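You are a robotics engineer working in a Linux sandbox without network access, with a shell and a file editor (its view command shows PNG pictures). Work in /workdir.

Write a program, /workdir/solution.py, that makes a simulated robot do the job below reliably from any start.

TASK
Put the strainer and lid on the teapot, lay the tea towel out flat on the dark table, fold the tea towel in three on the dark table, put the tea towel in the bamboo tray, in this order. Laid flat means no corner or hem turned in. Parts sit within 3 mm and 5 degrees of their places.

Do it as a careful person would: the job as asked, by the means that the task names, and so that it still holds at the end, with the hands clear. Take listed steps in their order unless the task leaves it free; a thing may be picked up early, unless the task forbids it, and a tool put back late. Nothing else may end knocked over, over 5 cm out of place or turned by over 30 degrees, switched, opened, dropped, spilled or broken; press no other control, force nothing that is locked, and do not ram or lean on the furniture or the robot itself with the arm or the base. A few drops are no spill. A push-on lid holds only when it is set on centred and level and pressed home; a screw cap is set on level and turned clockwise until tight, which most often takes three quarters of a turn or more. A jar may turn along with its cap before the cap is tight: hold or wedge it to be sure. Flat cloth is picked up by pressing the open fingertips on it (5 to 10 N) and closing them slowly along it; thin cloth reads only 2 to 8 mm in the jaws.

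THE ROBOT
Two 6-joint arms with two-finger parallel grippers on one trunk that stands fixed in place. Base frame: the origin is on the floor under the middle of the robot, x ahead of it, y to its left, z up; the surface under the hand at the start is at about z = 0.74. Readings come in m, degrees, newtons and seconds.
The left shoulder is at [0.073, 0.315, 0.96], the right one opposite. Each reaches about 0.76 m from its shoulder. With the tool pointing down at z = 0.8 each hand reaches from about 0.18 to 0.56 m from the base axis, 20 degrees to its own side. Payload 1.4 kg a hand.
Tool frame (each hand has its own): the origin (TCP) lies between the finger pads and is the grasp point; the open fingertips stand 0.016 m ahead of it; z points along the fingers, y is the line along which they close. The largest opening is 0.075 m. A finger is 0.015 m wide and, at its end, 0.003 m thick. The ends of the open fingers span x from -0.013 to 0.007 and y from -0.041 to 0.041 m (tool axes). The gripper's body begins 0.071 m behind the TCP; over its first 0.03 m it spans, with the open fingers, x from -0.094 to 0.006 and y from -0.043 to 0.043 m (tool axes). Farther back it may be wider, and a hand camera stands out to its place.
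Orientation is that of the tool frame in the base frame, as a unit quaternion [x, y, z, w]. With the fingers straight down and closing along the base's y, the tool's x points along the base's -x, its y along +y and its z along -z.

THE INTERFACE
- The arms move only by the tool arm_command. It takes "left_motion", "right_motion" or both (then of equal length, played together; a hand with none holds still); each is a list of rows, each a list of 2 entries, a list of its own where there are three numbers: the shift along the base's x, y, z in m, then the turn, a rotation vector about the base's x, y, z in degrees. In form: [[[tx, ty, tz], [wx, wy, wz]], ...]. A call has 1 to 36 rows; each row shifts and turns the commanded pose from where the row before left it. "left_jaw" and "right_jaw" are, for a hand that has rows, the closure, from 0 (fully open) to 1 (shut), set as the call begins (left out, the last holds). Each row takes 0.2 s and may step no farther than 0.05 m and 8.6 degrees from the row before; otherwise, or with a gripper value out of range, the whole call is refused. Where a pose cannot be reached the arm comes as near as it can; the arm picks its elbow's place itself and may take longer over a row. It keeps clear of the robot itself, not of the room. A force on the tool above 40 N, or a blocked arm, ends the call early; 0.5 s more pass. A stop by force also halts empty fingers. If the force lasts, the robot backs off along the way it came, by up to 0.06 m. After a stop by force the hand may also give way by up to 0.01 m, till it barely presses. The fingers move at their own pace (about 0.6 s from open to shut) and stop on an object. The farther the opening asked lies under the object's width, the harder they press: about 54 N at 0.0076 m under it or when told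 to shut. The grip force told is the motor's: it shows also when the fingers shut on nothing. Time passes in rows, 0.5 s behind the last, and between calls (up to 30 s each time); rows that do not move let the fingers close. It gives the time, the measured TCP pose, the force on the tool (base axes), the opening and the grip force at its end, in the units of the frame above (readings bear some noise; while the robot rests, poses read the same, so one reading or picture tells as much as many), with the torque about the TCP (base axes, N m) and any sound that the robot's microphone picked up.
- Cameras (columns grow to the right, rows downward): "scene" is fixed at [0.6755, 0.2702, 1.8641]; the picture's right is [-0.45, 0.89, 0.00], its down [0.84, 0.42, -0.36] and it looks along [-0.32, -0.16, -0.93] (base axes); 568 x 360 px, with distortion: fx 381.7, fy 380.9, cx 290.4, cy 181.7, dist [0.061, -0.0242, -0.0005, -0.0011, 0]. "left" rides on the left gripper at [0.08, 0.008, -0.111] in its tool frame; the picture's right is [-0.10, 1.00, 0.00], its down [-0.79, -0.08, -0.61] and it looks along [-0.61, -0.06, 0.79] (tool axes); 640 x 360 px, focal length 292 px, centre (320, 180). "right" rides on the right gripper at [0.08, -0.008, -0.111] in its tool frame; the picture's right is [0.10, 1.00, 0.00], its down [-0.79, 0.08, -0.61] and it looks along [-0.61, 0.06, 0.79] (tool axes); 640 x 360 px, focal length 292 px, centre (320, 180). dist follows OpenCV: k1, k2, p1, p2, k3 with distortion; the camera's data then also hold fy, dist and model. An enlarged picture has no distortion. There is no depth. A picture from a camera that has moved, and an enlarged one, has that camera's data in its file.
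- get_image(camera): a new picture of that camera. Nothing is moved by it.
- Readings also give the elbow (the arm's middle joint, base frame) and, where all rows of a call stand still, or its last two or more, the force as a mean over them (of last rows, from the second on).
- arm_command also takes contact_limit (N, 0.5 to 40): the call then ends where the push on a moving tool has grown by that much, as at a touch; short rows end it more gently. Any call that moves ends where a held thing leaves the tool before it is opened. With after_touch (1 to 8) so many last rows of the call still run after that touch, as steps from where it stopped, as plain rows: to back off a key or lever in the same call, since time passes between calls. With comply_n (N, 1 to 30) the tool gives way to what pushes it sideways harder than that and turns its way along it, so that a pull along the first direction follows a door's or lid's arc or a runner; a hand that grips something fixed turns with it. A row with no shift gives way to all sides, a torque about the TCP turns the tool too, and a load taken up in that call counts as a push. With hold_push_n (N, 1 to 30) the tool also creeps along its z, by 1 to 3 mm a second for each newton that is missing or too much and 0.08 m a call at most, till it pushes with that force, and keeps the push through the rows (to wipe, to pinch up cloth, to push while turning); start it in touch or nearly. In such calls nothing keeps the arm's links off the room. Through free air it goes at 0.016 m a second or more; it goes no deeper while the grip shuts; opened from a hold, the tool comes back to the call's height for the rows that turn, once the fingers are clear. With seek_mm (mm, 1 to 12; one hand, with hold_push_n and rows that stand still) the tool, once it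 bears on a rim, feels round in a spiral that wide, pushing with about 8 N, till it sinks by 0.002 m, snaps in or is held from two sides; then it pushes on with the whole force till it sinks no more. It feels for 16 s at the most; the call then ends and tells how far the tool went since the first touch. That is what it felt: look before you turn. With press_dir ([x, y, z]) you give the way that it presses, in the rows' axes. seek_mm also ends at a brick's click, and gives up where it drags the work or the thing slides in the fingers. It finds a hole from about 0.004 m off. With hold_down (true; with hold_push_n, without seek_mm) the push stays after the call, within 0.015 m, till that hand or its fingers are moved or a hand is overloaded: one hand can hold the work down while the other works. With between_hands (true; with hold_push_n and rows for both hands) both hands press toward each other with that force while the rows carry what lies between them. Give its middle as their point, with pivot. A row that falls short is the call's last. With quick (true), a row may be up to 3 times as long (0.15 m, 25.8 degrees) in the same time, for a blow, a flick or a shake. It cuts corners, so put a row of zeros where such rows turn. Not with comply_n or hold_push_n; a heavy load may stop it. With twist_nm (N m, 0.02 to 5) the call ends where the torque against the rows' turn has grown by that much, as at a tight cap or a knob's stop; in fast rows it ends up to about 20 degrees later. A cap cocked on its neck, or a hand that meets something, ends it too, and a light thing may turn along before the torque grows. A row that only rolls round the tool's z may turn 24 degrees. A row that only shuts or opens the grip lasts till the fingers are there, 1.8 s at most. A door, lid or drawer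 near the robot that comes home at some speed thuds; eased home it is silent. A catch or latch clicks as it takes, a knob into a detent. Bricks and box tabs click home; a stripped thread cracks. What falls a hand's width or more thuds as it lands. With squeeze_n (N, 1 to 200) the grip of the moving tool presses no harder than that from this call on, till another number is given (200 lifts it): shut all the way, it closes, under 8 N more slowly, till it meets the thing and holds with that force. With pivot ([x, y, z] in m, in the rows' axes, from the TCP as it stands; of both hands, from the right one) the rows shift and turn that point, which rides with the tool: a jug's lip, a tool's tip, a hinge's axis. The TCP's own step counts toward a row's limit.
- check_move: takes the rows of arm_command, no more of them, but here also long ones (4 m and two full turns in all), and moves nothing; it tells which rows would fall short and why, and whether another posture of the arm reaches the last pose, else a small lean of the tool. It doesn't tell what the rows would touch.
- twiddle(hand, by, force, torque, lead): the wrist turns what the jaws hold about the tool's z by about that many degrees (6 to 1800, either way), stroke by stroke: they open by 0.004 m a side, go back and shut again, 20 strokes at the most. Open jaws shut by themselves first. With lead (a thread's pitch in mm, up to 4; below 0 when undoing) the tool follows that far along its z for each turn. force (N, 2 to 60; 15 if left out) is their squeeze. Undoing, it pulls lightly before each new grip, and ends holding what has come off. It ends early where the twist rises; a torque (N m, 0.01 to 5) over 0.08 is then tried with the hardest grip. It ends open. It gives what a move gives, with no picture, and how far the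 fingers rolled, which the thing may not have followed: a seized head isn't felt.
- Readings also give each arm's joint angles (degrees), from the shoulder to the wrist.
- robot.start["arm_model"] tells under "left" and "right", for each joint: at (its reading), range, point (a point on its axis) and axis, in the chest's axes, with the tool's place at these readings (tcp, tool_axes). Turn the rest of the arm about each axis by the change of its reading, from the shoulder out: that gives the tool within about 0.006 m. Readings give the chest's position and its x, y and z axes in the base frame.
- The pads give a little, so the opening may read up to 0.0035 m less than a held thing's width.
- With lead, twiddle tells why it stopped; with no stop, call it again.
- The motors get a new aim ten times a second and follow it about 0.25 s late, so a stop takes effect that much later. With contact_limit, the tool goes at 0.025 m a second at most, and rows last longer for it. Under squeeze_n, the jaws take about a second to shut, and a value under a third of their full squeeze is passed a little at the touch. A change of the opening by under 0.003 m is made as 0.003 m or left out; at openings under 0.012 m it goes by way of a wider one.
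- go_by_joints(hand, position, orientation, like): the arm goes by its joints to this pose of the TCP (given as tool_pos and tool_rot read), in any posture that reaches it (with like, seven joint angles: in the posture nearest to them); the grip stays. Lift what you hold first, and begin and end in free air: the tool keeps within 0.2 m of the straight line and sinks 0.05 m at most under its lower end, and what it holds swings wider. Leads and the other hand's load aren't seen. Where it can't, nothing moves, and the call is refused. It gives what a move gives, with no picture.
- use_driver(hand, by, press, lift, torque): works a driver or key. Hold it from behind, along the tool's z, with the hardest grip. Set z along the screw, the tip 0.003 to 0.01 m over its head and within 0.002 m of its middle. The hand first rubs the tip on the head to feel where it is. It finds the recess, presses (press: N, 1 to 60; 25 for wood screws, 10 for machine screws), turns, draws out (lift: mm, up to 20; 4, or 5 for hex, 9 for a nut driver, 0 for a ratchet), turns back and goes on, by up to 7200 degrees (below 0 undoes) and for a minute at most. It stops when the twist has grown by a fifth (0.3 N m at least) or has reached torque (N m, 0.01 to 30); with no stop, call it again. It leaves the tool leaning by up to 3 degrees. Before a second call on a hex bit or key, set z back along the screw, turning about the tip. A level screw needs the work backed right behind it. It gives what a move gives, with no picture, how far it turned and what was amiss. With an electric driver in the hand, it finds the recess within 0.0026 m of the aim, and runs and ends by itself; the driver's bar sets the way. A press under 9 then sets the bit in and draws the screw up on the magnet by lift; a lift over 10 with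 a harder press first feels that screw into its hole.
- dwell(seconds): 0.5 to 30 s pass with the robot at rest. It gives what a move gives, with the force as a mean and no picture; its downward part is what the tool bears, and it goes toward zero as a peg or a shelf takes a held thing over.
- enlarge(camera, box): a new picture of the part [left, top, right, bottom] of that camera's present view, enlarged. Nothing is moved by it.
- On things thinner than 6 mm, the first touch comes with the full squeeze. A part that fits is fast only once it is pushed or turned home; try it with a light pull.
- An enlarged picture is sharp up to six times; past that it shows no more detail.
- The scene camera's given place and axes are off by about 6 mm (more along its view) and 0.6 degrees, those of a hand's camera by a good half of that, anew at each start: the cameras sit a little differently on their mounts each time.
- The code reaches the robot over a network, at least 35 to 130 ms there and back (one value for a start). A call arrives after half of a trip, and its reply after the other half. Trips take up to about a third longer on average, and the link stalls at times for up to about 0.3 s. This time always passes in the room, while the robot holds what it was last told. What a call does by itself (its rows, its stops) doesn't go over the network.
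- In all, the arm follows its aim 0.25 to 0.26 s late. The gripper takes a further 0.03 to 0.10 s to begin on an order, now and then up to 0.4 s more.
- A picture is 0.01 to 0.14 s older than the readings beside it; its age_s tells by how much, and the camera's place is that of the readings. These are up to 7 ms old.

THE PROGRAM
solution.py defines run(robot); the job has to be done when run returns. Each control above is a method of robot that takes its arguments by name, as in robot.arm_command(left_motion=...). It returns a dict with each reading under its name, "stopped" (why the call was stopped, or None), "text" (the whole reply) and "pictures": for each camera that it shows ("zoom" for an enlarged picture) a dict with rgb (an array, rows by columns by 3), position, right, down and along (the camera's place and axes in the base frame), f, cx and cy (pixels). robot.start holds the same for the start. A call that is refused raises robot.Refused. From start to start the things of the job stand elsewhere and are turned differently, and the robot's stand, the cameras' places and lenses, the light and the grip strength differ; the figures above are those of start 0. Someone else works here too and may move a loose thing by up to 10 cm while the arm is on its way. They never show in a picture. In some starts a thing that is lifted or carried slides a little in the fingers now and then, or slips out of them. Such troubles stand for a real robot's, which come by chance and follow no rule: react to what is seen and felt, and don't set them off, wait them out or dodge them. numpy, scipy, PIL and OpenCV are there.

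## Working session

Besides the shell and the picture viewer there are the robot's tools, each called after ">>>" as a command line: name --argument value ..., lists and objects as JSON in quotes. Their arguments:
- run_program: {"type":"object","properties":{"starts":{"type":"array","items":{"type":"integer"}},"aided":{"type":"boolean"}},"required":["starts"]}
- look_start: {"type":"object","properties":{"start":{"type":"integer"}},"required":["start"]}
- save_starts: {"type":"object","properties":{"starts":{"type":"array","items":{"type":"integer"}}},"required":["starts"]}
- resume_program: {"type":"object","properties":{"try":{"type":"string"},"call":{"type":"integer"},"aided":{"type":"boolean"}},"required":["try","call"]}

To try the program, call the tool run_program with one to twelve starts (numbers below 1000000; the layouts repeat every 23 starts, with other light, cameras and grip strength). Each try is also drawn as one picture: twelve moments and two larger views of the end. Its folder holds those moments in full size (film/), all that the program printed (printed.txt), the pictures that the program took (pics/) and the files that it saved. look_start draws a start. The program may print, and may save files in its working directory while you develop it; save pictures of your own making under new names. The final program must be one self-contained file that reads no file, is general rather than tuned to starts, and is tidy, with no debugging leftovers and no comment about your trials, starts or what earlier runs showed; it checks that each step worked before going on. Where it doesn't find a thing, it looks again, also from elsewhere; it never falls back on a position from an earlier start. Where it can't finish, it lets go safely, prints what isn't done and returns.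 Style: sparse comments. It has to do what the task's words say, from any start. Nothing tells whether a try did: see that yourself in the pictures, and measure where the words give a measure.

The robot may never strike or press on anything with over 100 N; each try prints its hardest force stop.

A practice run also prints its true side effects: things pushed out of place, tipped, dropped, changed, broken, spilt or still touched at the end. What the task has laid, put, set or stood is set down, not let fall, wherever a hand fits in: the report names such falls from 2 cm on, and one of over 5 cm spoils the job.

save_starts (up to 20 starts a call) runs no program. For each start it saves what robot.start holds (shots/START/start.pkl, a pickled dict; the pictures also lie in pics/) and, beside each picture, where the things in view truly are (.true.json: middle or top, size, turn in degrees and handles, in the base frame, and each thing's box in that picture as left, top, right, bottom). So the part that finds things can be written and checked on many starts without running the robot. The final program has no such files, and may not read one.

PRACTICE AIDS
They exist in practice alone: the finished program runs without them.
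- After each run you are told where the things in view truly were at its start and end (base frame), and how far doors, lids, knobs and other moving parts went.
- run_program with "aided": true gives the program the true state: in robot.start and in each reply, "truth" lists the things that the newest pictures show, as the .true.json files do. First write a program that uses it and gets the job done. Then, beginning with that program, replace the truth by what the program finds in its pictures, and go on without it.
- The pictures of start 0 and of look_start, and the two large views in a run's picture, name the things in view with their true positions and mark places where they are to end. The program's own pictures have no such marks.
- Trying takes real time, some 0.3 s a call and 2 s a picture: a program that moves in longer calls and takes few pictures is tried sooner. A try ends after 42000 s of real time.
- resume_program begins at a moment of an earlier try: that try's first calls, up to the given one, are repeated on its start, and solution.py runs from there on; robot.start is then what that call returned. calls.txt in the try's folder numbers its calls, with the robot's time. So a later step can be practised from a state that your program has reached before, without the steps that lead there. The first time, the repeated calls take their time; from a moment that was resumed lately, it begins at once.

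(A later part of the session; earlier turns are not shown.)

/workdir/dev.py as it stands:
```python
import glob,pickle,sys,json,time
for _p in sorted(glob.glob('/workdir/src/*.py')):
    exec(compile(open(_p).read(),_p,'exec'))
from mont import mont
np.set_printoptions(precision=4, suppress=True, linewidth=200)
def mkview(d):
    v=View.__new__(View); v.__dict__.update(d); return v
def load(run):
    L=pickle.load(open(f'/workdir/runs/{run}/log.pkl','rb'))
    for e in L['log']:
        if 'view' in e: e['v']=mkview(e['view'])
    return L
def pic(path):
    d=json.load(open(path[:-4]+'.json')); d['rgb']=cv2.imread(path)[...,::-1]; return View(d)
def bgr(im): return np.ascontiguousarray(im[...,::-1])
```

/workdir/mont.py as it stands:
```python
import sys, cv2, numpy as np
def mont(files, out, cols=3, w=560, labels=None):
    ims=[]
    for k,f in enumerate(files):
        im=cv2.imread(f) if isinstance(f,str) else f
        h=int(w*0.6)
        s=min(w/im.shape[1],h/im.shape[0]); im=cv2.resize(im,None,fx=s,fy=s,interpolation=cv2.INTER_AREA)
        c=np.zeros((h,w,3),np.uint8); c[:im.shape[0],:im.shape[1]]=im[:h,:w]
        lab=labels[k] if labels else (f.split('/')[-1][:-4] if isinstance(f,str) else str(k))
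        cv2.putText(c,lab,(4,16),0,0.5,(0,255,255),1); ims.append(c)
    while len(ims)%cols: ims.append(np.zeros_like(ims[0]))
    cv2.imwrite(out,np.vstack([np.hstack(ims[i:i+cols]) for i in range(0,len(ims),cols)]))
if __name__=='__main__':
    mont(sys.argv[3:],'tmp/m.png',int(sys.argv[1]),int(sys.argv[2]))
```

```bash
cd /workdir; cat src/f_teapot.py; ls runs | grep 022; for s in 299 301 303 306 307 309 311 312 313 318 319 320; do grep -o 'real=[0-9.]*' runs/022_start$s/log.txt | tail -1; done
```

```text
# The heights: of a part's first edge over the table and over its seat's, of that over the pot's, and of the fingertips over the part's.
Part = collections.namedtuple("Part", "name shape top seat standing seated base grip depth width fallen rests")


class Teapot:
    """Puts the strainer and the lid on the teapot with the left hand."""

    PARTS = (Part("strainer", STRAINER, FLANGE, POT, 0.06, 0.01, 0, -0.008, 0.05, 0.057, FALLEN_STRAINER, (84.5, 180)),
             Part("lid", LID, LID, FLANGE, 0.0115, 0.004, 0.01, 0.0105, 0.0075, 0.017, FALLEN_LID, (138,)))
    HAND = "left"
    SQUARE = np.array([[1, 1, 0], [1, -1, 0], [-1, 1, 0], [-1, -1, 0]])

    def __init__(self, rig, room, planner):
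        self.rig, self.room, self.planner = rig, room, planner
        self.held, self.inside, self.placed = None, None, set()

    def survey(self, attempt=0):
        self.planner.park(way=attempt)
        self.room.survey(self.rig.look("scene"))

    def look(self, middle, pot=None, size=0.042):
        points = [middle + size * self.SQUARE] + ([] if pot is None else [pot - 0.03 * UP + 0.048 * self.SQUARE])
        return self.rig.close_up(self.HAND, np.concatenate(points))

    def home(self, part):
        return at(self.room.pot, self.room.POT_TOP + part.base + part.seated)

    def locate(self, part, attempt):
        """Looks for a part on the table and on the pot, however it lies."""
        room, fits = self.room, []
        room.loose.add(part.name)
        self.survey(attempt)
        spots = room.suspects[part.name]
        for spot in spots + [room.pot] * all(norm(p - room.pot) > 0.04 for p in spots):
            seen = at(spot, TABLE + part.standing)
            view = self.rig.close_up("scene", seen + 0.07 * self.SQUARE)
            if norm(spot - room.pot) < 0.04:
                axes = [tilted(tilt, yaw) for tilt in range(12, 61, 12) for yaw in range(0, 360, 20)]
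                level = [(self.home(part), UP)] + [(self.home(part) + at(0.02 * heading(a), part.depth), UP) for a in range(0, 360, 60)]
                askew = [(self.home(part) + (part.depth - 0.005) * axis, axis) for axis in axes]
                found = sorted((fit for guesses in (level, askew) for fit in part.fallen.poses(view, guesses, 0.02, 0.003)),
                               key=lambda fit: -fit.share - 0.05 * (fit.axis[2] > 0.99))
            else:
                axes = [tilted(tilt, yaw) for tilt in part.rests for yaw in range(0, 360 if tilt < 180 else 1, 12)]
                guesses = [(UP, part.standing)] + [(axis, part.fallen.lowest(axis)) for axis in axes]
                guesses = [(view.point(view.pixel(seen), TABLE + z - part.depth / 2 * axis[2]) + part.depth / 2 * axis, axis)
                           for axis, z in guesses]
                found = part.fallen.poses(view, guesses, 0.02)
            green = Colours(view.rgb).green
            fits += [fit for fit in found if (green[part.fallen.cover(view, fit)].mean() > 0.4) == (part.name == "lid")][:1]
            if fits and fits[-1].share > 0.45:
                break
        if not any(fit.share > 0.25 for fit in fits):
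            raise Mishap
        return max(fits, key=lambda fit: fit.share)

    def grip_pose(self, part, middle, rot):
        """The tool's place with the fingertips' lowest corner at the part's grip height."""
        return middle + (part.grip + 0.007 * abs(rot[2, 0])) * UP + 0.004 * rot[:, 2] * [1, 1, 0] - TIP * rot[:, 2]

    def costs(self, tip, rise, rots):
        (q, low), (_, high) = (self.planner.strain(self.HAND, tip + z * UP, rots) for z in (0, rise))
        return low + high + (q[..., 5] / 200) ** 2

    def turns(self, part, here, there, leans=(0, 10, 20, 30, 38)):
        """The hand's turns for taking a part and for setting it down, at one lean; and their cost."""
        rots = np.array([[tool(yaw, lean) for yaw in range(-180, 180, 5)] for lean in leans])
        first, last = self.costs(here + part.grip * UP, 0.05, rots), self.costs(there + part.grip * UP, part.depth + 0.02, rots)
        total = first.min(1) + last.min(1) + (np.array(leans) / 60) ** 2
        k = total.argmin()
        return rots[k, first[k].argmin()], rots[k, last[k].argmin()], total[k]

    def nudge(self, pos, rot):
        """Moves the command by what the hand lacks of a pose."""
        here, turned = self.rig.pose(self.HAND)
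        n = int(max(norm(pos - here) / 0.02, norm(turn_of(rot @ turned.T)) / 5)) + 1
        return self.rig.send({self.HAND: [((pos - here) / n, turn_of(rot @ turned.T) / n)] * n})

    def holds(self, width):
        return abs(self.rig.width(self.HAND) - width) < 0.005

    def let_go(self):
        self.held = None
        self.rig.jaws({self.HAND: max(0, 1 - (self.rig.width(self.HAND) + 0.025) / 0.075)}, rows=2)
        self.rig.settle([self.HAND])
        self.rig.shift({self.HAND: 0.04 * UP})

    def hover(self, pos, rot):
        if not self.planner.travel({self.HAND: (pos + TIP * rot[:, 2] + 0.045 * UP, rot)}, jaws={self.HAND: 0}):
            raise Mishap
        self.rig.sight(self.HAND)

    def grip(self, part, fit, width):
        self.rig.jaws({self.HAND: 1}, rows=3, squeeze_n=30)
        if not self.holds(width):
            self.let_go()
            raise Mishap
        self.rig.settle([self.HAND])
        self.room.lift(part.name)
        self.held = part
        self.note(fit)

    def note(self, fit):
        """Keeps the place and the axis of the held part in the tool's frame."""
        pos, rot = self.rig.pose(self.HAND)
        self.inside = fit._replace(middle=(fit.middle - pos) @ rot, axis=fit.axis @ rot)

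    def take(self, part, fit, rot):
        """Grips a nearly upright part that was seen near a pose."""
        shape = part.top if 0 < fit.middle[2] - Room.POT_TOP < part.depth else part.shape
        self.hover(self.grip_pose(part, fit.middle, rot), rot)
        for reach in (0.016, 0.006, 0.004, 0.004):
            fit = shape.find(self.look(fit.middle), fit.middle, fit.axis, reach, 2 if shape is part.shape else 6, least=0.5)
            if not fit:
                self.rig.shift({self.HAND: 0.04 * UP})
                raise Mishap
            if norm(self.grip_pose(part, fit.middle, rot) - self.rig.pos(self.HAND)) < 0.0018:
                break
            self.nudge(self.grip_pose(part, fit.middle, rot), rot)
        self.grip(part, fit, part.width)

    def align(self, part, shapes, seat, height, slack):
        """Brings the held part level to a height over a seat, by sight; returns both middles, or None."""
        rig, hand = self.rig, self.HAND
        for k in range(10):
            if not self.holds(part.width):
                raise Mishap
            pos, rot = rig.pose(hand)
            _, middle, axis = self.inside
            view = self.look(pos + rot @ middle, seat)
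            pos, rot = rig.pose(hand)
            tries = (shapes[0].find(view, pos + rot @ middle, rot @ turn([0, tilt, 0]) @ axis, play=4, least=least)
                     for least in (0.6, 0.45) for tilt in (0, 7, -7, 15, -15))
            held = next(filter(None, tries), None)
            found = held and shapes[1].find(view, seat, reach=0.006 if k else 0.014, hidden=shapes[0].cover(view, held))
            if not found or rig.reading(hand)[0][2] - rig.aim[hand][0][2] > 0.02:
                return None
            self.note(held)
            seat, level = found.middle, np.degrees(np.cross(held.axis, UP))
            miss = seat + height * UP - held.middle
            if norm(miss[:2]) < slack + 0.00012 * k and abs(miss[2]) < 0.003 and norm(level) < 1.5:
                return held.middle, seat
            if self.nudge(seat + height * UP + turn(level) @ (pos - held.middle), turn(level) @ rot) and norm(level) > 8:
                raise Mishap
        return None

    def lower(self, pos, rot):
        """Lowers the hand to a pose; False if it stops short."""
        for _ in range(2):
            if self.nudge(pos, rot) or (short := self.rig.pos(self.HAND)[2] - pos[2]) > 0.014:
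                return False
            if short < 0.005:
                return True
        return False

    def insert(self, part, middle, seat):
        """Lowers an aligned part into its seat and centres it on the pot; returns the middle of the pot's mouth, or None."""
        pos, rot = self.rig.pose(self.HAND)
        home = pos + seat + part.seated * UP - middle
        stops = [part.depth - 0.012, 0.01] if part.seat is POT else [0.002]
        if not all(self.lower(home + height * UP, rot) for height in stops):
            return None
        centred = self.align(part, (part.top, BELLY), seat - part.base * UP, part.base + part.seated + 0.0015, 0.0007)
        return centred and centred[1:]

    def set_down(self, spot, rot):
        """Carries the held part to a place on the table and lets go."""
        rig, hand = self.rig, self.HAND
        tip = spot + rot @ (TIP * UP - self.inside.middle)
        rig.shift({hand: 0.05 * UP})
        self.planner.travel({hand: (tip + 0.025 * UP, rot)})
        rig.move({hand: [(tip - TIP * rot[:, 2] - 0.004 * UP, rot)]}, step=0.008)
        self.let_go()

    def free_spots(self, part, middle):
        """Free places near a part, each with the cost of bringing it home from there."""
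        self.room.lift(part.name)
        spots = [at(middle[:2] + r * heading(a), TABLE + part.standing) for r in (0.06, 0.11, 0.17) for a in range(0, 360, 45)]
        return [(self.turns(part, p, self.home(part))[2] + norm(p - middle), p) for p in spots if self.room.free(p) > 0.045]

    def put_down(self):
        """Sets a part that is still held down on a free place."""
        part, self.held = self.held, None
        if part and self.rig.width(self.HAND) > 0.005:
            tip = self.rig.tip(self.HAND)
            spot = min(self.free_spots(part, tip), key=lambda spot: spot[0], default=(0, at(tip, TABLE + part.standing)))[1]
            rot = self.turns(part, spot, self.home(part))[0]
            self.set_down(spot, turn(np.degrees(np.cross(rot @ self.inside.axis, UP))) @ rot)

    def move_aside(self, part, fit, cost):
        """Moves a part to a free place from which it is easier to bring home, if there is one."""
        plans = [(self.turns(part, fit.middle, p, (-30, -20, -10, 0, 20)), onward, p) for onward, p in self.free_spots(part, fit.middle)]
        plans = [(turns[2] + onward, turns, p) for turns, onward, p in plans if turns[2] + onward < cost - 1]
        if not plans:
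            return None
        _, (first, last, _), spot = min(plans, key=lambda plan: plan[0])
        self.take(part, fit, first)
        self.set_down(spot, last)
        return fit._replace(middle=spot)

    def swing(self, part, fit, spots):
        """For a fallen part: the tool's place and turn for a grip on its rim, a place for it, and the turn that rights it."""
        leans, yaws = np.arange(-45, 56, 5), np.arange(-180, 180, 10)
        lasts = np.array([[tool(yaw, lean) for yaw in yaws] for lean in leans])
        tilt = min(np.degrees(np.arccos(fit.axis[2])), 84)
        rim = fit.middle - part.seated / 2 * fit.axis
        rim[2] = max(rim[2], TABLE + 0.016)
        height = part.standing - 0.01 if fit.axis[2] > -0.3 else 0.024
        ends = np.array([onward + self.costs(at(p, TABLE + height), 0.03, lasts) for onward, p in spots])
        # Where no good swing is to be had, the part is only moved to lie across the arm, at an easy distance.
        outs = np.array([p[:2] for _, p in spots]) - self.rig.arms[self.HAND].base
        awkward = 4 * (unit(outs) @ heading(yaws).T) ** 2 + over(abs(outs[:, :1] - 0.33), 0.03, 0.06)
        plans, upright = [], (leans / 60) ** 2
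        for sign in (1, -1):
            firsts = np.array([tool(bearing(sign * fit.axis), lean) for lean in leans])
            swung = sign * (leans - leans[:, None])[:, None, :, None]
            total = ((self.costs(rim - 0.005 * UP, 0.05, firsts) + upright)[:, None, None, None] + ends + upright[:, None]
                     + np.minimum(((tilt - swung) / 10) ** 2, 6 + (swung / 5) ** 2 + awkward[:, None]))
            i, k, j, yaw = np.unravel_index(total.argmin(), total.shape)
            plans.append((total.min(), rim + firsts[i] @ [0.003, 0, 0.007 - TIP], firsts[i], spots[k][1], lasts[j, yaw]))
        return min(plans, key=lambda plan: plan[0])

    def set_upright(self, part, fit):
        """Takes a fallen part by its rim, swings it toward upright and sets it down."""
        spots = sorted(self.free_spots(part, fit.middle), key=lambda spot: spot[0])[:12]
        if not spots:
            raise Mishap
        for reach in (0.016, 0.005):
            self.hover(*self.swing(part, fit, spots)[1:3])
            view = self.look(fit.middle - part.depth / 2 * fit.axis, size=0.05)
            tilts = np.array(list(itertools.product((-9, 0, 9), repeat=2))) @ Round.frame(fit.axis)
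            fit = part.fallen.poses(view, [(fit.middle, turn(tilt) @ fit.axis) for tilt in tilts], reach, 0.005)[0]
            if fit.share < 0.3:
                raise Mishap
        _, pos, first, spot, last = self.swing(part, fit, spots)
        self.rig.move({self.HAND: [(pos + 0.045 * UP, first), (pos, first)]}, step=0.015)
        self.nudge(pos, first)
        self.grip(part, fit, 0.057)
        axis = last @ self.inside.axis
        self.set_down(at(spot, TABLE + max(part.fallen.lowest(axis), part.standing * axis[2])), last)

    def check(self, part, mouth):
        """How a part lies on the pot, and how far from its place; no pose if it isn't there."""
        home = mouth + (part.base + part.seated) * UP
        view = self.look(home, mouth)
        top = part.top.find(view, home, play=4)
        pot = top and BELLY.find(view, mouth, hidden=part.top.cover(view, top))
        if not pot:
            return top, np.inf
        self.room.pot = pot.middle[:2]
        miss = top.middle - pot.middle - (home - mouth)
        return top, max(norm(miss[:2]), abs(miss[2]), 0.04 * norm(top.axis[:2]))

    def put_on(self, part, fit):
        """Takes a part to the teapot; returns how it lies then, if that is known, and how far from its place."""
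        rig, hand, room = self.rig, self.HAND, self.room
        first, last, cost = self.turns(part, fit.middle, self.home(part))
        if cost > 2 and fit.middle[2] < room.POT_TOP and (aside := self.move_aside(part, fit, cost)):
            return aside, np.inf
        self.take(part, fit, first)
        height = part.seated + part.depth + 0.01
        for attempt in range(3):
            seat = at(room.pot, room.POT_TOP + part.base)
            tip = seat + height * UP + last @ (TIP * UP - self.inside.middle)
            way = [at(rig.tip(hand), tip[2] + 0.012), tip + 0.012 * UP, tip + 0.002 * UP]
            self.planner.follow({hand: way}, {hand: last}, exact=True, step=0.035)
            rig.settle([hand])
            rig.sight(hand)
            aligned = self.align(part, (part.shape, part.seat), seat, height, 0.001)
            mouth = aligned and self.insert(part, *aligned)
            if mouth:
                self.let_go()
                return self.check(part, *mouth)
            rig.move({hand: [(at(rig.pos(hand), tip[2] + 0.02), last)]}, step=0.02)
            if not aligned:
                self.survey(attempt)
                last = turn([0, 0, bearing(room.pot - rig.arms[hand].base) - bearing(seat[:2] - rig.arms[hand].base)]) @ last
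        raise Mishap

    def place(self, part):
        """Works until a part sits in its place."""
        room, seated, looks = self.room, 0, itertools.count()
        fit = Fit(1, at(room.parts[part.name], TABLE + part.standing), UP) if part.name in room.parts else None
        for attempt in range(12):
            try:
                fit = fit or self.locate(part, next(looks) // 2)
                if fit.axis[2] < 0.97:
                    fit = self.set_upright(part, fit)
                    continue
                fit, miss = self.put_on(part, fit)
            except Mishap:
                self.put_down()
                fit, miss = None, np.inf
            if miss < 0.0018 + 0.0004 * min(seated, 2):
                room.pot_top = self.home(part)[2] + 0.024 * (part.shape is LID)
                self.placed.add(part.name)
                return
            seated += miss < np.inf
        raise Failure(f"the {part.name} could not be seated")

    def close(self):
        """Puts on whichever parts are not on yet, and lifts the limit on the grip."""
        self.planner.park([OTHER[self.HAND]])
        for part in self.PARTS:
            if part.name not in self.placed:
                self.place(part)
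        self.rig.jaws({self.HAND: 0}, squeeze_n=200)

    def still_closed(self):
        lid = self.PARTS[-1]
        for attempt in range(3):
            with contextlib.suppress(Mishap):
                fit = self.locate(lid, attempt)
                if norm(fit.middle[:2] - self.room.pot) < 0.015 and fit.axis[2] > 0.97:
                    return True
        self.placed.discard(lid.name)
        return False
022_start299
022_start301
022_start303
022_start306
022_start307
022_start309
022_start311
022_start312
022_start313
022_start318
022_start319
022_start320
real=3724
real=3737
real=4483
real=3787
real=4048
real=4020
real=2914
real=4096
real=4284
real=3919
real=4476
real=4015
```

```bash
cd /workdir; cat sheet.py; python3 sheet.py 022 311 312 313 318 319 320
```

```text
# python3 sheet.py RUNNO starts... : ortho views (robot at bottom, +y left) with picks; env W (px), C (columns), R (a:b looks)
from dev import *
import os
def ortho(e,cell):
    mid=(e['room']['ends'].mean() if 'room' in e else 0)
    G=Grid((0.17,mid-.55),(0.8,mid+.33),cell); im=bgr(e['v'].sample(e['v'].rgb,G.points(0.743))).copy()
    ix=lambda p:tuple(int(round(a)) for a in G.index(p)[::-1])
    for h,c in e.get('pick',{}).items(): cv2.circle(im,ix(c[0]+c[1]*0.015),int(0.016/cell),(0,0,255) if h=='right' else (0,255,0),2)
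    return np.ascontiguousarray(im[::-1,::-1])
def crop(e,W):
    t=e.get('truth'); v=e['v']; c=v.point(np.array(v.rgb.shape[1::-1])/2,TABLE)[:2]
    G=Grid(c-[.26,.29],c+[.26,.29],.58/W); im=bgr(v.sample(v.rgb,G.points(0.743))).copy(); ix=lambda p:tuple(int(round(a)) for a in G.index(p)[::-1])
    for h,k in e.get('pick',{}).items(): cv2.circle(im,ix(k[0]+k[1]*0.015),int(0.018/G.cell),(0,0,255) if h=='right' else (0,255,0),2)
    return cv2.resize(np.ascontiguousarray(im[::-1,::-1]),(W,int(W*.9)))
if __name__=='__main__':
    run=sys.argv[1]; rows=[]; W=int(os.environ.get('W',170)); C=int(os.environ.get('C',11)); R=slice(*[int(x) if x else None for x in os.environ.get('R',':').split(':')])
    for s in sys.argv[2:]:
        ims=[]
        for i,e in list(enumerate(e for e in load(f'{run}_start{s}')['log'] if e['tag']=='look'))[R]:
            im=crop(e,W); t=e.get('truth'); did=''.join(w[0] if w!='lay_flat' else 'F' for w in e.get('did','').split()).replace('lt','t')
            cv2.putText(im,f"{s}.{i} {t['lies_open'] if t else ''} {did}",(3,12),0,0.42,(0,255,255),1); ims.append(im)
        for i in range(0,len(ims),C): rows.append(np.hstack((ims[i:i+C]+[0*ims[0]]*C)[:C]))
    cv2.imwrite('tmp/m.png',np.vstack(rows))
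```

```bash
cd /workdir; grep -v '^      find' runs/022_start311/log.txt | head -60 | cut -c1-220
```

```text
    SHUT l z=0.791 F=4 lean=10 open=75 w=55.4 
   take -> None t 26.1
   align MISHAP t 28.2
   put_on MISHAP t 28.2
   set_down -> None t 35.4
   TEA down t 35.4 ('apot', [0.49, 0.407, 0.778], 0) ('iner', [0.232, 0.351, 0.03], 0) (' lid', [0.372, 0.233, 0.757], 0)
   put_down -> None t 35.4
   survey -> None t 38.5
     {'strainer': array([ 0.8, -0.6,  0.8]), 'lid': array([0.3724, 0.2259, 0.775 ])} [0.4913 0.3947]
   TEA survey t 38.5 ('apot', [0.49, 0.407, 0.778], 0) ('iner', [0.232, 0.351, 0.03], 0) (' lid', [0.372, 0.233, 0.757], 0)
      poses [(np.float64(0.36), array([ 0.812, -0.619,  0.77 ]), array([1.  , 0.03, 0.06])), (np.float64(0.29), array([ 0.797, -0.617,  0.769]), array([-0.99,  0.15,  0.06]))]
      poses [(np.float64(0.31), array([0.686, 0.693, 0.77 ]), array([-1.  ,  0.01, -0.01])), (np.float64(0.24), array([0.745, 0.693, 0.774]), array([ 1.  , -0.  ,  0.06]))]
      poses [(np.float64(0.32), array([0.798, 0.698, 0.769]), array([-0.92, -0.39,  0.09])), (np.float64(0.31), array([0.792, 0.7  , 0.766]), array([-0.98, -0.19,  0.08]))]
      poses [(np.float64(0.27), array([ 0.798, -0.619,  0.77 ]), array([1.  , 0.04, 0.08])), (np.float64(0.22), array([ 0.779, -0.639,  0.77 ]), array([ 0.3 , -0.95,  0.13]))]
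      poses [(np.float64(0.31), array([0.487, 0.402, 0.81 ]), array([-0.01,  0.  ,  1.  ])), (np.float64(0.25), array([0.497, 0.388, 0.862]), array([0.02, 0.01, 1.  ]))]
      poses [(np.float64(0.29), array([0.499, 0.378, 0.874]), array([-0.06, -0.29,  0.95])), (np.float64(0.26), array([0.501, 0.386, 0.856]), array([ 0.53, -0.17,  0.83]))]
   locate -> Fit(share=np.float64(0.3633511479866737), middle=array([ 0.8124, -0.6192,  0.7698]), axis=array([0.9977, 0.0297, 0.0611])) t 38.5
   swing -> (np.float64(5277.1), array([ 0.71,  0.02, -0.71]), array([ 0.69, -0.5 ,  0.8 ]), array([ 0.45, -0.54, -0.71])) t 38.5
   set_upright MISHAP t 61.4
   put_down -> None t 61.4
   survey -> None t 71.0
     {'strainer': array([0.708, 0.68 , 0.8  ]), 'lid': array([0.3722, 0.2259, 0.775 ])} [0.4916 0.3946]
   TEA survey t 71.0 ('apot', [0.49, 0.407, 0.778], 0) (' lid', [0.372, 0.233, 0.757], 0)
      poses [(np.float64(0.21), array([0.686, 0.693, 0.772]), array([-1.  ,  0.01, -0.01])), (np.float64(0.17), array([0.746, 0.693, 0.77 ]), array([ 1.  , -0.05,  0.08]))]
      poses [(np.float64(0.37), array([ 0.813, -0.619,  0.77 ]), array([1.  , 0.04, 0.08])), (np.float64(0.31), array([ 0.797, -0.616,  0.771]), array([-0.99,  0.15,  0.06]))]
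      poses [(np.float64(0.33), array([0.791, 0.693, 0.778]), array([-0.98, -0.19,  0.08])), (np.float64(0.29), array([0.796, 0.692, 0.774]), array([-0.9 , -0.42,  0.1 ]))]
      poses [(np.float64(0.34), array([ 0.789, -0.619,  0.771]), array([1.  , 0.  , 0.02])), (np.float64(0.24), array([ 0.778, -0.636,  0.775]), array([ 0.31, -0.94,  0.13]))]
      poses [(np.float64(0.3), array([0.486, 0.403, 0.809]), array([-0.06, -0.04,  1.  ])), (np.float64(0.23), array([0.497, 0.387, 0.865]), array([-0.06, -0.04,  1.  ]))]
      poses [(np.float64(0.29), array([0.496, 0.381, 0.854]), array([ 0.17, -0.71,  0.69])), (np.float64(0.28), array([0.496, 0.381, 0.862]), array([-0.1 , -0.54,  0.84]))]
   locate -> Fit(share=np.float64(0.3697064784738369), middle=array([ 0.813 , -0.6192,  0.7696]), axis=array([0.9956, 0.0449, 0.0819])) t 71.0
   swing -> (np.float64(5317.2), array([ 0.71,  0.03, -0.71]), array([ 0.69, -0.5 ,  0.8 ]), array([ 0.45, -0.54, -0.71])) t 71.0
   set_upright MISHAP t 94.1
   put_down -> None t 94.1
   survey -> None t 104.4
     {'strainer': array([ 0.8, -0.6,  0.8]), 'lid': array([0.3718, 0.2261, 0.775 ])} [0.4916 0.3946]
   TEA survey t 104.4 ('apot', [0.49, 0.407, 0.778], 0) (' lid', [0.372, 0.233, 0.757], 0)
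      poses [(np.float64(0.43), array([ 0.814, -0.62 ,  0.769]), array([0.99, 0.05, 0.09])), (np.float64(0.29), array([ 0.797, -0.615,  0.772]), array([-0.99,  0.15,  0.08]))]
      poses [(np.float64(0.32), array([0.817, 0.737, 0.771]), array([0.26, 0.96, 0.1 ])), (np.float64(0.31), array([0.782, 0.696, 0.768]), array([-1.  , -0.01,  0.1 ]))]
      poses [(np.float64(0.3), array([0.686, 0.692, 0.772]), array([-1.,  0., -0.])), (np.float64(0.21), array([0.746, 0.693, 0.771]), array([ 1.  , -0.04,  0.08]))]
      poses [(np.float64(0.33), array([ 0.79 , -0.619,  0.77 ]), array([1.  , 0.04, 0.08])), (np.float64(0.29), array([ 0.801, -0.623,  0.77 ]), array([ 1.  , -0.05,  0.08]))]
      poses [(np.float64(0.31), array([0.487, 0.403, 0.81 ]), array([0.03, 0.02, 1.  ])), (np.float64(0.23), array([0.498, 0.384, 0.873]), array([ 0.08, -0.06,  0.99]))]
      poses [(np.float64(0.28), array([0.494, 0.385, 0.853]), array([-0.2 , -0.33,  0.92])), (np.float64(0.27), array([0.492, 0.385, 0.844]), array([-0.12, -0.56,  0.82]))]
   locate -> Fit(share=np.float64(0.430748282342838), middle=array([ 0.8136, -0.6199,  0.7685]), axis=array([0.9944, 0.0519, 0.0924])) t 104.4
   swing -> (np.float64(5353.7), array([ 0.71,  0.04, -0.71]), array([ 0.69, -0.5 ,  0.8 ]), array([ 0.45, -0.54, -0.71])) t 104.4
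   set_upright MISHAP t 128.8
   put_down -> None t 128.8
   survey -> None t 138.6
     {'strainer': array([ 0.8, -0.6,  0.8]), 'lid': array([0.372, 0.226, 0.775])} [0.4918 0.3944]
   TEA survey t 138.6 ('apot', [0.49, 0.407, 0.778], 0) (' lid', [0.372, 0.233, 0.757], 0)
      poses [(np.float64(0.37), array([ 0.814, -0.619,  0.769]), array([0.99, 0.07, 0.13])), (np.float64(0.26), array([ 0.799, -0.605,  0.77 ]), array([-0.98, -0.19,  0.07]))]
      poses [(np.float64(0.34), array([0.744, 0.692, 0.772]), array([ 1., -0., -0.])), (np.float64(0.33), array([0.687, 0.692, 0.772]), array([-1.  , -0.02,  0.03]))]
      poses [(np.float64(0.32), array([0.793, 0.708, 0.764]), array([-0.98, -0.18,  0.09])), (np.float64(0.29), array([0.797, 0.695, 0.77 ]), array([-0.91, -0.39,  0.1 ]))]
      poses [(np.float64(0.38), array([ 0.792, -0.619,  0.77 ]), array([1.  , 0.01, 0.03])), (np.float64(0.26), array([ 0.777, -0.634,  0.776]), array([ 0.29, -0.95,  0.1 ]))]
      poses [(np.float64(0.3), array([0.487, 0.402, 0.811]), array([-0.05, -0.04,  1.  ])), (np.float64(0.23), array([0.497, 0.387, 0.865]), array([-0.04, -0.04,  1.  ]))]
      poses [(np.float64(0.3), array([0.5  , 0.386, 0.854]), array([ 0.51, -0.24,  0.83])), (np.float64(0.27), array([0.495, 0.383, 0.858]), array([-0.2 , -0.32,  0.93]))]
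   locate -> Fit(share=np.float64(0.3779021968101714), middle=array([ 0.7918, -0.6191,  0.7697]), axis=array([0.9993, 0.0137, 0.0347])) t 138.6
   swing -> (np.float64(4959.1), array([ 0.71,  0.01, -0.71]), array([ 0.67, -0.5 ,  0.8 ]), array([ 0.45, -0.54, -0.71])) t 138.6
   set_upright MISHAP t 162.2
   put_down -> None t 162.2
   survey -> None t 167.7
```

View /workdir/tmp/m.png

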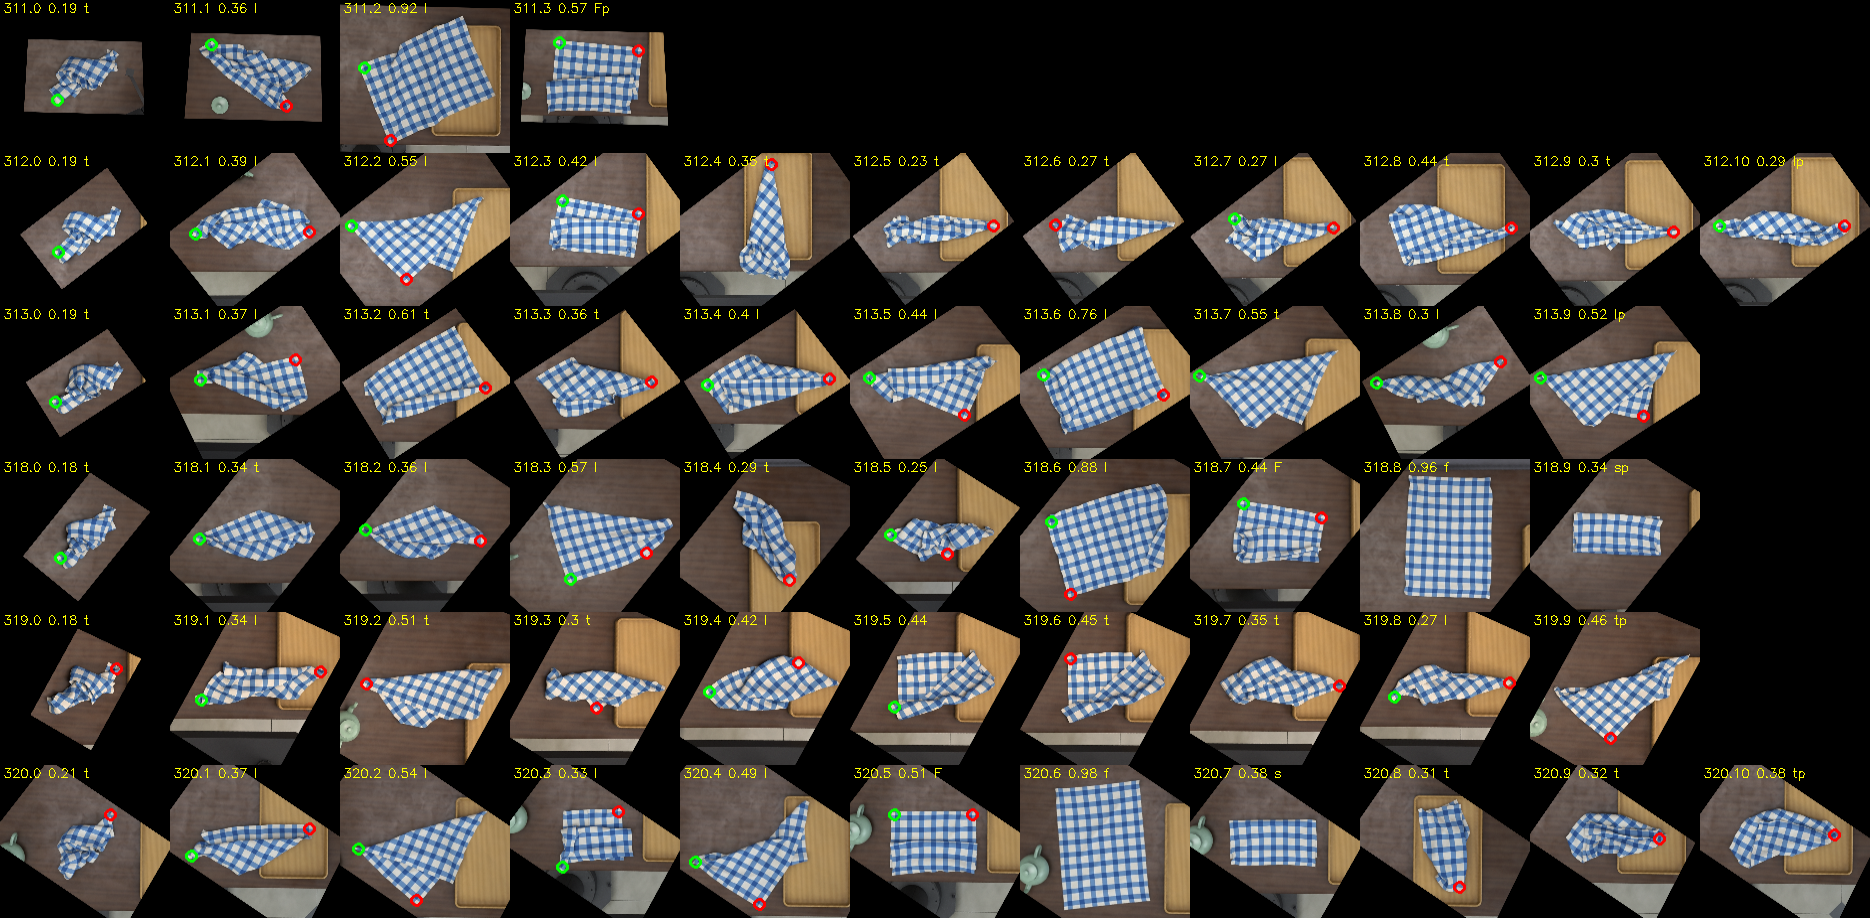

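```bash
cd /workdir; head -40 runs/022_start311/log.txt | cut -c1-200 | head -16; head -16 runs/022_start311/moves.txt | cut -c1-260; ls runs/022_start311 runs/022_start311/pics | head -40
```

```text
      find STRAINER [-3.1  2.5 -2.2] [0.1 0.2] 0.89 
      find STRAINER [-0.1  0.7 -0.6] [-0.1  0.2] 0.87 
    SHUT l z=0.791 F=4 lean=10 open=75 w=55.4 
   take -> None t 26.1
   align MISHAP t 28.2
   put_on MISHAP t 28.2
   set_down -> None t 35.4
   TEA down t 35.4 ('apot', [0.49, 0.407, 0.778], 0) ('iner', [0.232, 0.351, 0.03], 0) (' lid', [0.372, 0.233, 0.757], 0)
   put_down -> None t 35.4
   survey -> None t 38.5
     {'strainer': array([ 0.8, -0.6,  0.8]), 'lid': array([0.3724, 0.2259, 0.775 ])} [0.4913 0.3947]
   TEA survey t 38.5 ('apot', [0.49, 0.407, 0.778], 0) ('iner', [0.232, 0.351, 0.03], 0) (' lid', [0.372, 0.233, 0.757], 0)
      poses [(np.float64(0.36), array([ 0.812, -0.619,  0.77 ]), array([1.  , 0.03, 0.06])), (np.float64(0.29), array([ 0.797, -0.617,  0.769]), array([-0.99,  0.15,  0.06]))]
      poses [(np.float64(0.31), array([0.686, 0.693, 0.77 ]), array([-1.  ,  0.01, -0.01])), (np.float64(0.24), array([0.745, 0.693, 0.774]), array([ 1.  , -0.  ,  0.06]))]
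      poses [(np.float64(0.32), array([0.798, 0.698, 0.769]), array([-0.92, -0.39,  0.09])), (np.float64(0.31), array([0.792, 0.7  , 0.766]), array([-0.98, -0.19,  0.08]))]
      poses [(np.float64(0.27), array([ 0.798, -0.619,  0.77 ]), array([1.  , 0.04, 0.08])), (np.float64(0.22), array([ 0.779, -0.639,  0.77 ]), array([ 0.3 , -0.95,  0.13]))]
1 t=3 n=11 | l tip=[0.186 0.538 0.964] lag=[1. 0. 0.] z=[-0. -0. -1.] F=[-2. -4. -2.] w=75.1/0 | r tip=[ 0.186 -0.54   0.966] lag=[ 1.  1. -2.] z=[ 0. -0. -1.] F=[-2.  6. -4.] w=75.1/0 
9 t=7 n=7 | l tip=[0.353 0.352 0.955] lag=[ 2.  0. -1.] z=[ 0. -0. -1.] F=[-4. -1. -2.] w=75.1/0 | r tip=[ 0.357 -0.353  0.955] lag=[-1.  1. -1.] z=[ 0.  0. -1.] F=[-6.  1. -3.] w=75.1/0 
12 t=8 n=3 | l tip=[0.413 0.237 0.915] lag=[ 2.  0. -1.] z=[-0. -0. -1.] F=[-9.  1. -4.] w=75.1/0 | r tip=[ 0.417 -0.237  0.916] lag=[-3. -0. -2.] z=[-0.  0. -1.] F=[-10.  -1.  -3.] w=75.1/0 
15 t=10 n=3 | l tip=[0.439 0.123 0.885] lag=[ 1. -0. -1.] z=[ 0. -0. -1.] F=[-11.   6.  -3.] w=75.1/0 | r tip=[ 0.443 -0.122  0.885] lag=[-2. -0. -1.] z=[ 0.  0. -1.] F=[-7. -4. -1.] w=75.1/0 
18 t=19 n=12 | r tip=[ 0.187 -0.537  0.972] lag=[-0. -1. -2.] z=[ 0. -0. -1.] F=[ 2. -2.  1.] w=75.1/0 
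19 t=21 n=8 | l tip=[0.348 0.317 0.841] lag=[-1.  1. -3.] z=[ 0.2  0.  -1. ] F=[1. 1. 3.] w=75.1/0 
22 t=23 n=3 | l tip=[0.344 0.322 0.791] lag=[ 0. -1.  0.] z=[ 0.2  0.  -1. ] F=[ 0. -2.  4.] w=75.1/0 
24 t=26 n=3 | l tip=[0.342 0.321 0.789] lag=[ 2. -1.  2.] z=[ 0.2  0.  -1. ] F=[ 1. -0.  0.] w=55.4/27 
25 t=28 n=9 | l tip=[0.371 0.335 0.891] lag=[120.  59. -12.] z=[ 0.2  0.  -1. ] F=[2. 1. 1.] w=20.6/0 STOP stopped in row 4 (left hand): the held thing left the tool; the commanded pose is now the measured one !!heard: thud
27 t=30 n=3 | l tip=[0.369 0.334 0.939] lag=[1. 1. 2.] z=[ 0.2  0.  -1. ] F=[-2.  0. -3.] w=0.0/17 
28 t=32 n=5 | l tip=[0.448 0.26  0.821] lag=[-1. -3. -4.] z=[ 0.2 -0.  -1. ] F=[ 2. -0.  2.] w=0.0/18 
29 t=33 n=5 | l tip=[0.447 0.254 0.785] lag=[-0.  3.  2.] z=[ 0.2 -0.  -1. ] F=[3. 1. 1.] w=0.0/18 
30 t=34 n=2 | l tip=[0.447 0.255 0.785] lag=[-0.  2.  2.] z=[ 0.2 -0.  -1. ] F=[-1.  0.  1.] w=24.9/0 
31 t=35 n=2 | l tip=[0.445 0.254 0.819] lag=[2. 1. 6.] z=[ 0.2 -0.  -1. ] F=[ 1.  0. -2.] w=24.9/0 
33 t=38 n=11 | l tip=[0.184 0.537 0.963] lag=[3. 2. 7.] z=[-0. -0. -1.] F=[-3. -5. -3.] w=24.9/0 
41 t=61 n=36 | l tip=[ 0.623 -0.261  0.948] lag=[  3. -13.  -9.] z=[ 0.4 -0.9 -0.1] F=[-1.  1.  2.] w=75.1/0  !!left hand out of reach, approached as far as the arm can: row 36 (row 36: the arm is stretched; short by 0.013 m and 3.0 degrees)
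runs/022_start311:
calls.txt
film
film.png
log.pkl
log.txt
moves.txt
pics
printed.txt
solution.py

runs/022_start311/pics:
000_left.json
000_left.png
000_right.json
000_right.png
000_scene.json
000_scene.png
002_scene.json
002_scene.png
003_zoom.json
003_zoom.png
004_zoom.json
004_zoom.png
005_zoom.json
005_zoom.png
006_zoom.json
006_zoom.png
007_zoom.json
007_zoom.png
008_zoom.json
008_zoom.png
010_left.json
010_left.png
011_right.json
011_right.png
014_left.json
014_left.png
015_right.json
015_right.png
```

```bash
cd /workdir; for s in 299 301 306 318 320; do echo == $s; grep -A14 -B1 'VARIANT stow' runs/022_start$s/log.txt | grep -v truth | cut -c1-170; done; cat dev.py | head -40
```

```text
== 299
    VARIANT stow 1
    SHUT r z=0.739 F=12 lean=2 open=75 w=4.2 (26, 0, 0, False)
    SHUT r z=0.742 F=13 lean=3 open=75 w=7.7 (26, 90, 0, False)
[pinched] t=383.3  | r: [ 0.431 -0.12   0.741] F=[-0.  1. 12.] w=7.7
[hung] t=390.6  | r: [ 0.628 -0.321  1.061] F=[-0.  0. -0.] w=7.0
[low] t=394.7  | r: [ 0.294 -0.326  0.756] F=[2. 0. 3.] w=6.7
    VARIANT smooth 1
   stow -> None t 398.8
   put_down -> None t 398.8
   put_down -> None t 398.8
Stopped: the tea towel has taken too long. Not done: put the tea towel in the tray
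== 301
    VARIANT stow 2
    SHUT r z=0.740 F=14 lean=2 open=53 w=2.2 (22, 90, 0.3, False)
    SHUT r z=0.740 F=14 lean=2 open=74 w=10.3 (26, 90, 0, False)
[pinched] t=297.7  | r: [ 0.413 -0.08   0.739] F=[-1.  1. 14.] w=10.3
[hung] t=305.5  | r: [ 0.663 -0.407  1.056] F=[-0.  0.  0.] w=4.2
[low] t=309.4  | r: [ 0.336 -0.412  0.758] F=[-0.  2.  9.] w=4.2
    VARIANT smooth 1
   stow -> None t 312.7
LOOK 7 t=315 real=3737 call=218 area=0.039 box=[0.31  0.156] faults=None 
   survey -> None t 315.1
     {} [0.4648 0.3231]
   TEA survey t 315.1 ('apot', [0.479, 0.326, 0.778], 0) ('iner', [0.479, 0.326, 0.796], 0) (' lid', [0.479, 0.325, 0.836], 0)
      poses [(np.float64(0.66), array([0.466, 0.329, 0.823]), array([-0.  , -0.02,  1.  ])), (np.float64(0.65), array([0.466, 0.328, 0.824]), array([ 0.  , -0.02,  1.  ])
      poses [(np.float64(0.66), array([0.466, 0.329, 0.824]), array([ 0.  , -0.02,  1.  ])), (np.float64(0.66), array([0.466, 0.329, 0.824]), array([ 0.  , -0.02,  1.  ])
== 306
    VARIANT stow 0
    SHUT r z=0.743 F=17 lean=2 open=75 w=6.0 (26, 90, 0, False)
    SHUT r z=0.740 F=12 lean=2 open=75 w=6.4 (26, 0, 0, False)
    SHUT r z=0.743 F=15 lean=3 open=75 w=3.8 (26, 90, 0, False)
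    SHUT r z=0.741 F=12 lean=2 open=75 w=4.2 (26, 0, 0, False)
   stow -> None t 366.3
LOOK 8 t=370 real=3787 call=230 area=0.040 box=[0.297 0.149] faults=None 
    VARIANT stow 0
    SHUT r z=0.744 F=16 lean=2 open=75 w=7.2 (26, 90, 0, False)
[pinched] t=384.9  | r: [ 0.434 -0.189  0.742] F=[-2.  1. 16.] w=7.2
[hung] t=392.4  | r: [ 0.735 -0.416  1.05 ] F=[-4.  1. -2.] w=4.0
[low] t=396.5  | r: [ 0.406 -0.424  0.754] F=[4. 1. 4.] w=4.0
    VARIANT smooth 1
   stow -> None t 400.3
   put_down -> None t 400.3
   put_down -> None t 400.3
Stopped: the tea towel has taken too long. Not done: put the tea towel in the tray
== 318
    VARIANT stow 1
    SHUT r z=0.736 F=12 lean=2 open=74 w=6.4 (26, 0, 0, False)
    SHUT r z=0.740 F=10 lean=3 open=75 w=7.2 (26, 90, 0, False)
[pinched] t=393.8  | r: [ 0.431 -0.13   0.74 ] F=[ 0.  0. 10.] w=7.2
[hung] t=400.9  | r: [ 0.618 -0.355  1.061] F=[-2.  0. -2.] w=6.2
[low] t=404.8  | r: [ 0.285 -0.359  0.757] F=[2. 1. 3.] w=5.6
    VARIANT smooth 0
   stow -> None t 407.3
   put_down -> None t 407.3
   put_down -> None t 407.3
Stopped: the tea towel has taken too long. Not done: put the tea towel in the tray
== 320
    VARIANT stow 2
    SHUT r z=0.739 F=14 lean=3 open=53 w=8.8 (22, 90, 0.3, False)
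[pinched] t=313.2  | r: [ 0.451 -0.299  0.738] F=[-2.  1. 15.] w=8.8
[hung] t=320.6  | r: [ 0.725 -0.472  1.054] F=[2. 0. 1.] w=3.5
[low] t=324.6  | r: [ 0.391 -0.473  0.751] F=[-3.  3.  4.] w=3.5
    VARIANT smooth 1
   stow -> None t 328.4
LOOK 8 t=331 real=3480 call=223 area=0.038 box=[0.308 0.167] faults=None 
   choose -> {'r': (array([ 0.37, -0.52]), 0.38, False)} t 330.9
    SHUT r z=0.744 F=10 lean=2 open=37 w=3.2 (15, 90, 0.5, False)
   lay -> None t 357.8
   trail_out -> None t 357.8
LOOK 9 t=362 real=3757 call=237 area=0.038 box=[0.339 0.166] faults=None 
import glob,pickle,sys,json,time
for _p in sorted(glob.glob('/workdir/src/*.py')):
    exec(compile(open(_p).read(),_p,'exec'))
from mont import mont
np.set_printoptions(precision=4, suppress=True, linewidth=200)
def mkview(d):
    v=View.__new__(View); v.__dict__.update(d); return v
def load(run):
    L=pickle.load(open(f'/workdir/runs/{run}/log.pkl','rb'))
    for e in L['log']:
        if 'view' in e: e['v']=mkview(e['view'])
    return L
def pic(path):
    d=json.load(open(path[:-4]+'.json')); d['rgb']=cv2.imread(path)[...,::-1]; return View(d)
def bgr(im): return np.ascontiguousarray(im[...,::-1])
```

```bash
cd /workdir; grep -h STOP runs/022_start*/moves.txt /dev/null -H | cut -c10-330
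```

```text
start301/moves.txt:157 t=223 n=1 | l tip=[0.478 0.101 0.742] lag=[ 5. -2. 10.] z=[ 0. -0. -1.] F=[ 1.  0. -0.] w=0.7/0 STOP stopped in row 1 (left hand): the held thing left the tool; the commanded pose is now the measured one
start301/moves.txt:214 t=312 n=1 | r tip=[ 0.333 -0.412  0.749] lag=[ -8.   4. -17.] z=[ 0. -0. -1.] F=[-0.  2. 17.] w=30.2/0 STOP stopped in row 1 (right hand): the force on the tool passed its limit at 64 N (the readings are from after the stop); the commanded pose is now the measured one
start303/moves.txt:108 t=147 n=1 | r tip=[ 0.35  -0.176  0.748] lag=[3. 3. 5.] z=[ 0.4 -0.  -0.9] F=[-1.  1.  1.] w=0.0/40 STOP stopped in row 1 (right hand): the held thing left the tool; the commanded pose is now the measured one
start303/moves.txt:226 t=368 n=15 | l tip=[0.44  0.208 0.826] lag=[-149. -141.  350.] z=[ 0.1 -0.  -1. ] F=[-0.  0. -0.] w=1.0/0 | r tip=[ 0.473 -0.066  0.82 ] lag=[-214. -133.  355.] z=[ 0.2 -0.1 -1. ] F=[0. 1. 0.] w=1.9/57 STOP stopped in row 4 (left hand): the held thing left the tool; the commanded pose is now the m
start309/moves.txt:187 t=264 n=13 | l tip=[0.287 0.233 1.107] lag=[ -86.  290. -132.] z=[ 0.5 -0.5 -0.7] F=[-1. -1.  1.] w=0.0/51 STOP stopped in row 9 (left hand): the force on the tool passed its limit at 46 N (the readings are from after the stop); the commanded pose is now the measured one
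start309/moves.txt:192 t=272 n=20 | r tip=[ 0.319 -0.061  1.03 ] lag=[  16. -331. -271.] z=[-0.   1.  -0.3] F=[-6.  4. -2.] w=1.7/57 STOP stopped in row 14 (right hand): the force on the tool passed its limit at 47 N (the readings are from after the stop); the commanded pose is now the measured one
start309/moves.txt:193 t=274 n=11 | r tip=[ 0.307 -0.094  1.027] lag=[  27. -298. -266.] z=[-0.   1.  -0.2] F=[-5.  5.  1.] w=1.7/57 STOP stopped in row 5 (right hand): the force on the tool passed its limit at 51 N (the readings are from after the stop); the commanded pose is now the measured one
start309/moves.txt:194 t=276 n=13 | r tip=[ 0.289 -0.14   1.082] lag=[  67. -168. -309.] z=[ 0.1  1.  -0.1] F=[-1.  2.  2.] w=1.7/58 STOP stopped in row 6 (left hand): the force on the tool passed its limit at 49 N (the readings are from after the stop); the commanded pose is now the measured one
start311/moves.txt:25 t=28 n=9 | l tip=[0.371 0.335 0.891] lag=[120.  59. -12.] z=[ 0.2  0.  -1. ] F=[2. 1. 1.] w=20.6/0 STOP stopped in row 4 (left hand): the held thing left the tool; the commanded pose is now the measured one !!heard: thud
start311/moves.txt:173 t=369 n=1 | r tip=[ 0.497 -0.172  0.743] lag=[5. 1. 9.] z=[-0.  0. -1.] F=[-1.  0. -0.] w=0.0/18 STOP stopped in row 1 (right hand): the held thing left the tool; the commanded pose is now the measured one
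start312/moves.txt:142 t=198 n=14 | l tip=[0.454 0.088 0.831] lag=[-171.   35.  343.] z=[ 0.1 -0.  -1. ] F=[ 1. -1. -0.] w=0.9/0 | r tip=[ 0.401 -0.165  0.834] lag=[-124.   39.  342.] z=[ 0.1 -0.  -1. ] F=[0. 0. 0.] w=2.0/55 STOP stopped in row 4 (left hand): the held thing left the tool; the commanded pose is now the m
start318/moves.txt:131 t=183 n=1 | l tip=[0.386 0.17  1.177] lag=[-1.  1. -2.] z=[ 0.6 -0.4 -0.7] F=[-0.  0. -1.] w=1.0/0 | r tip=[ 0.386 -0.171  1.175] lag=[-1. -2. -3.] z=[ 0.6  0.5 -0.6] F=[ 0.  0. -0.] w=2.2/15 STOP stopped in row 1 (left hand): the held thing left the tool; the commanded pose is now the measured on
start319/moves.txt:128 t=183 n=1 | r tip=[ 0.296 -0.327  0.746] lag=[ 2. -1.  4.] z=[-0.  0. -1.] F=[-3.  0.  1.] w=0.5/0 STOP stopped in row 1 (right hand): the held thing left the tool; the commanded pose is now the measured one
```

```bash
cd /workdir; cat > t69.py <<'E'
# stow montage: RUN starts
from dev import *
import os
run=sys.argv[1]; W=int(os.environ.get('W',300)); rows=[]
for s in sys.argv[2:]:
    L=load(f'{run}_start{s}')['log']
    idx=[i for i,e in enumerate(L) if e['tag']=='~pinched']
    for i in idx:
        ims=[]
        for e in L[i:]:
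            if e['tag'] in('~pinched','handpinched','~hung','~low','handlow','look'):
                ims.append(cv2.resize(bgr(e['v'].rgb),(W,int(W*.6)),interpolation=cv2.INTER_AREA))
                if e['tag']=='look': break
        cv2.putText(ims[0],s,(3,14),0,.5,(0,255,255),1)
        rows.append(np.hstack((ims+[0*ims[0]]*6)[:6]))
cv2.imwrite('tmp/m.png',np.vstack(rows))
E
W=320 python3 t69.py 022 299 301 306 318 320; ls runs/022_start299/film
```

```text
00_0s.png
01_25s.png
02_56s.png
03_71s.png
04_94s.png
05_113s.png
06_156s.png
07_190s.png
08_230s.png
09_286s.png
10_354s.png
11_399s.png
```

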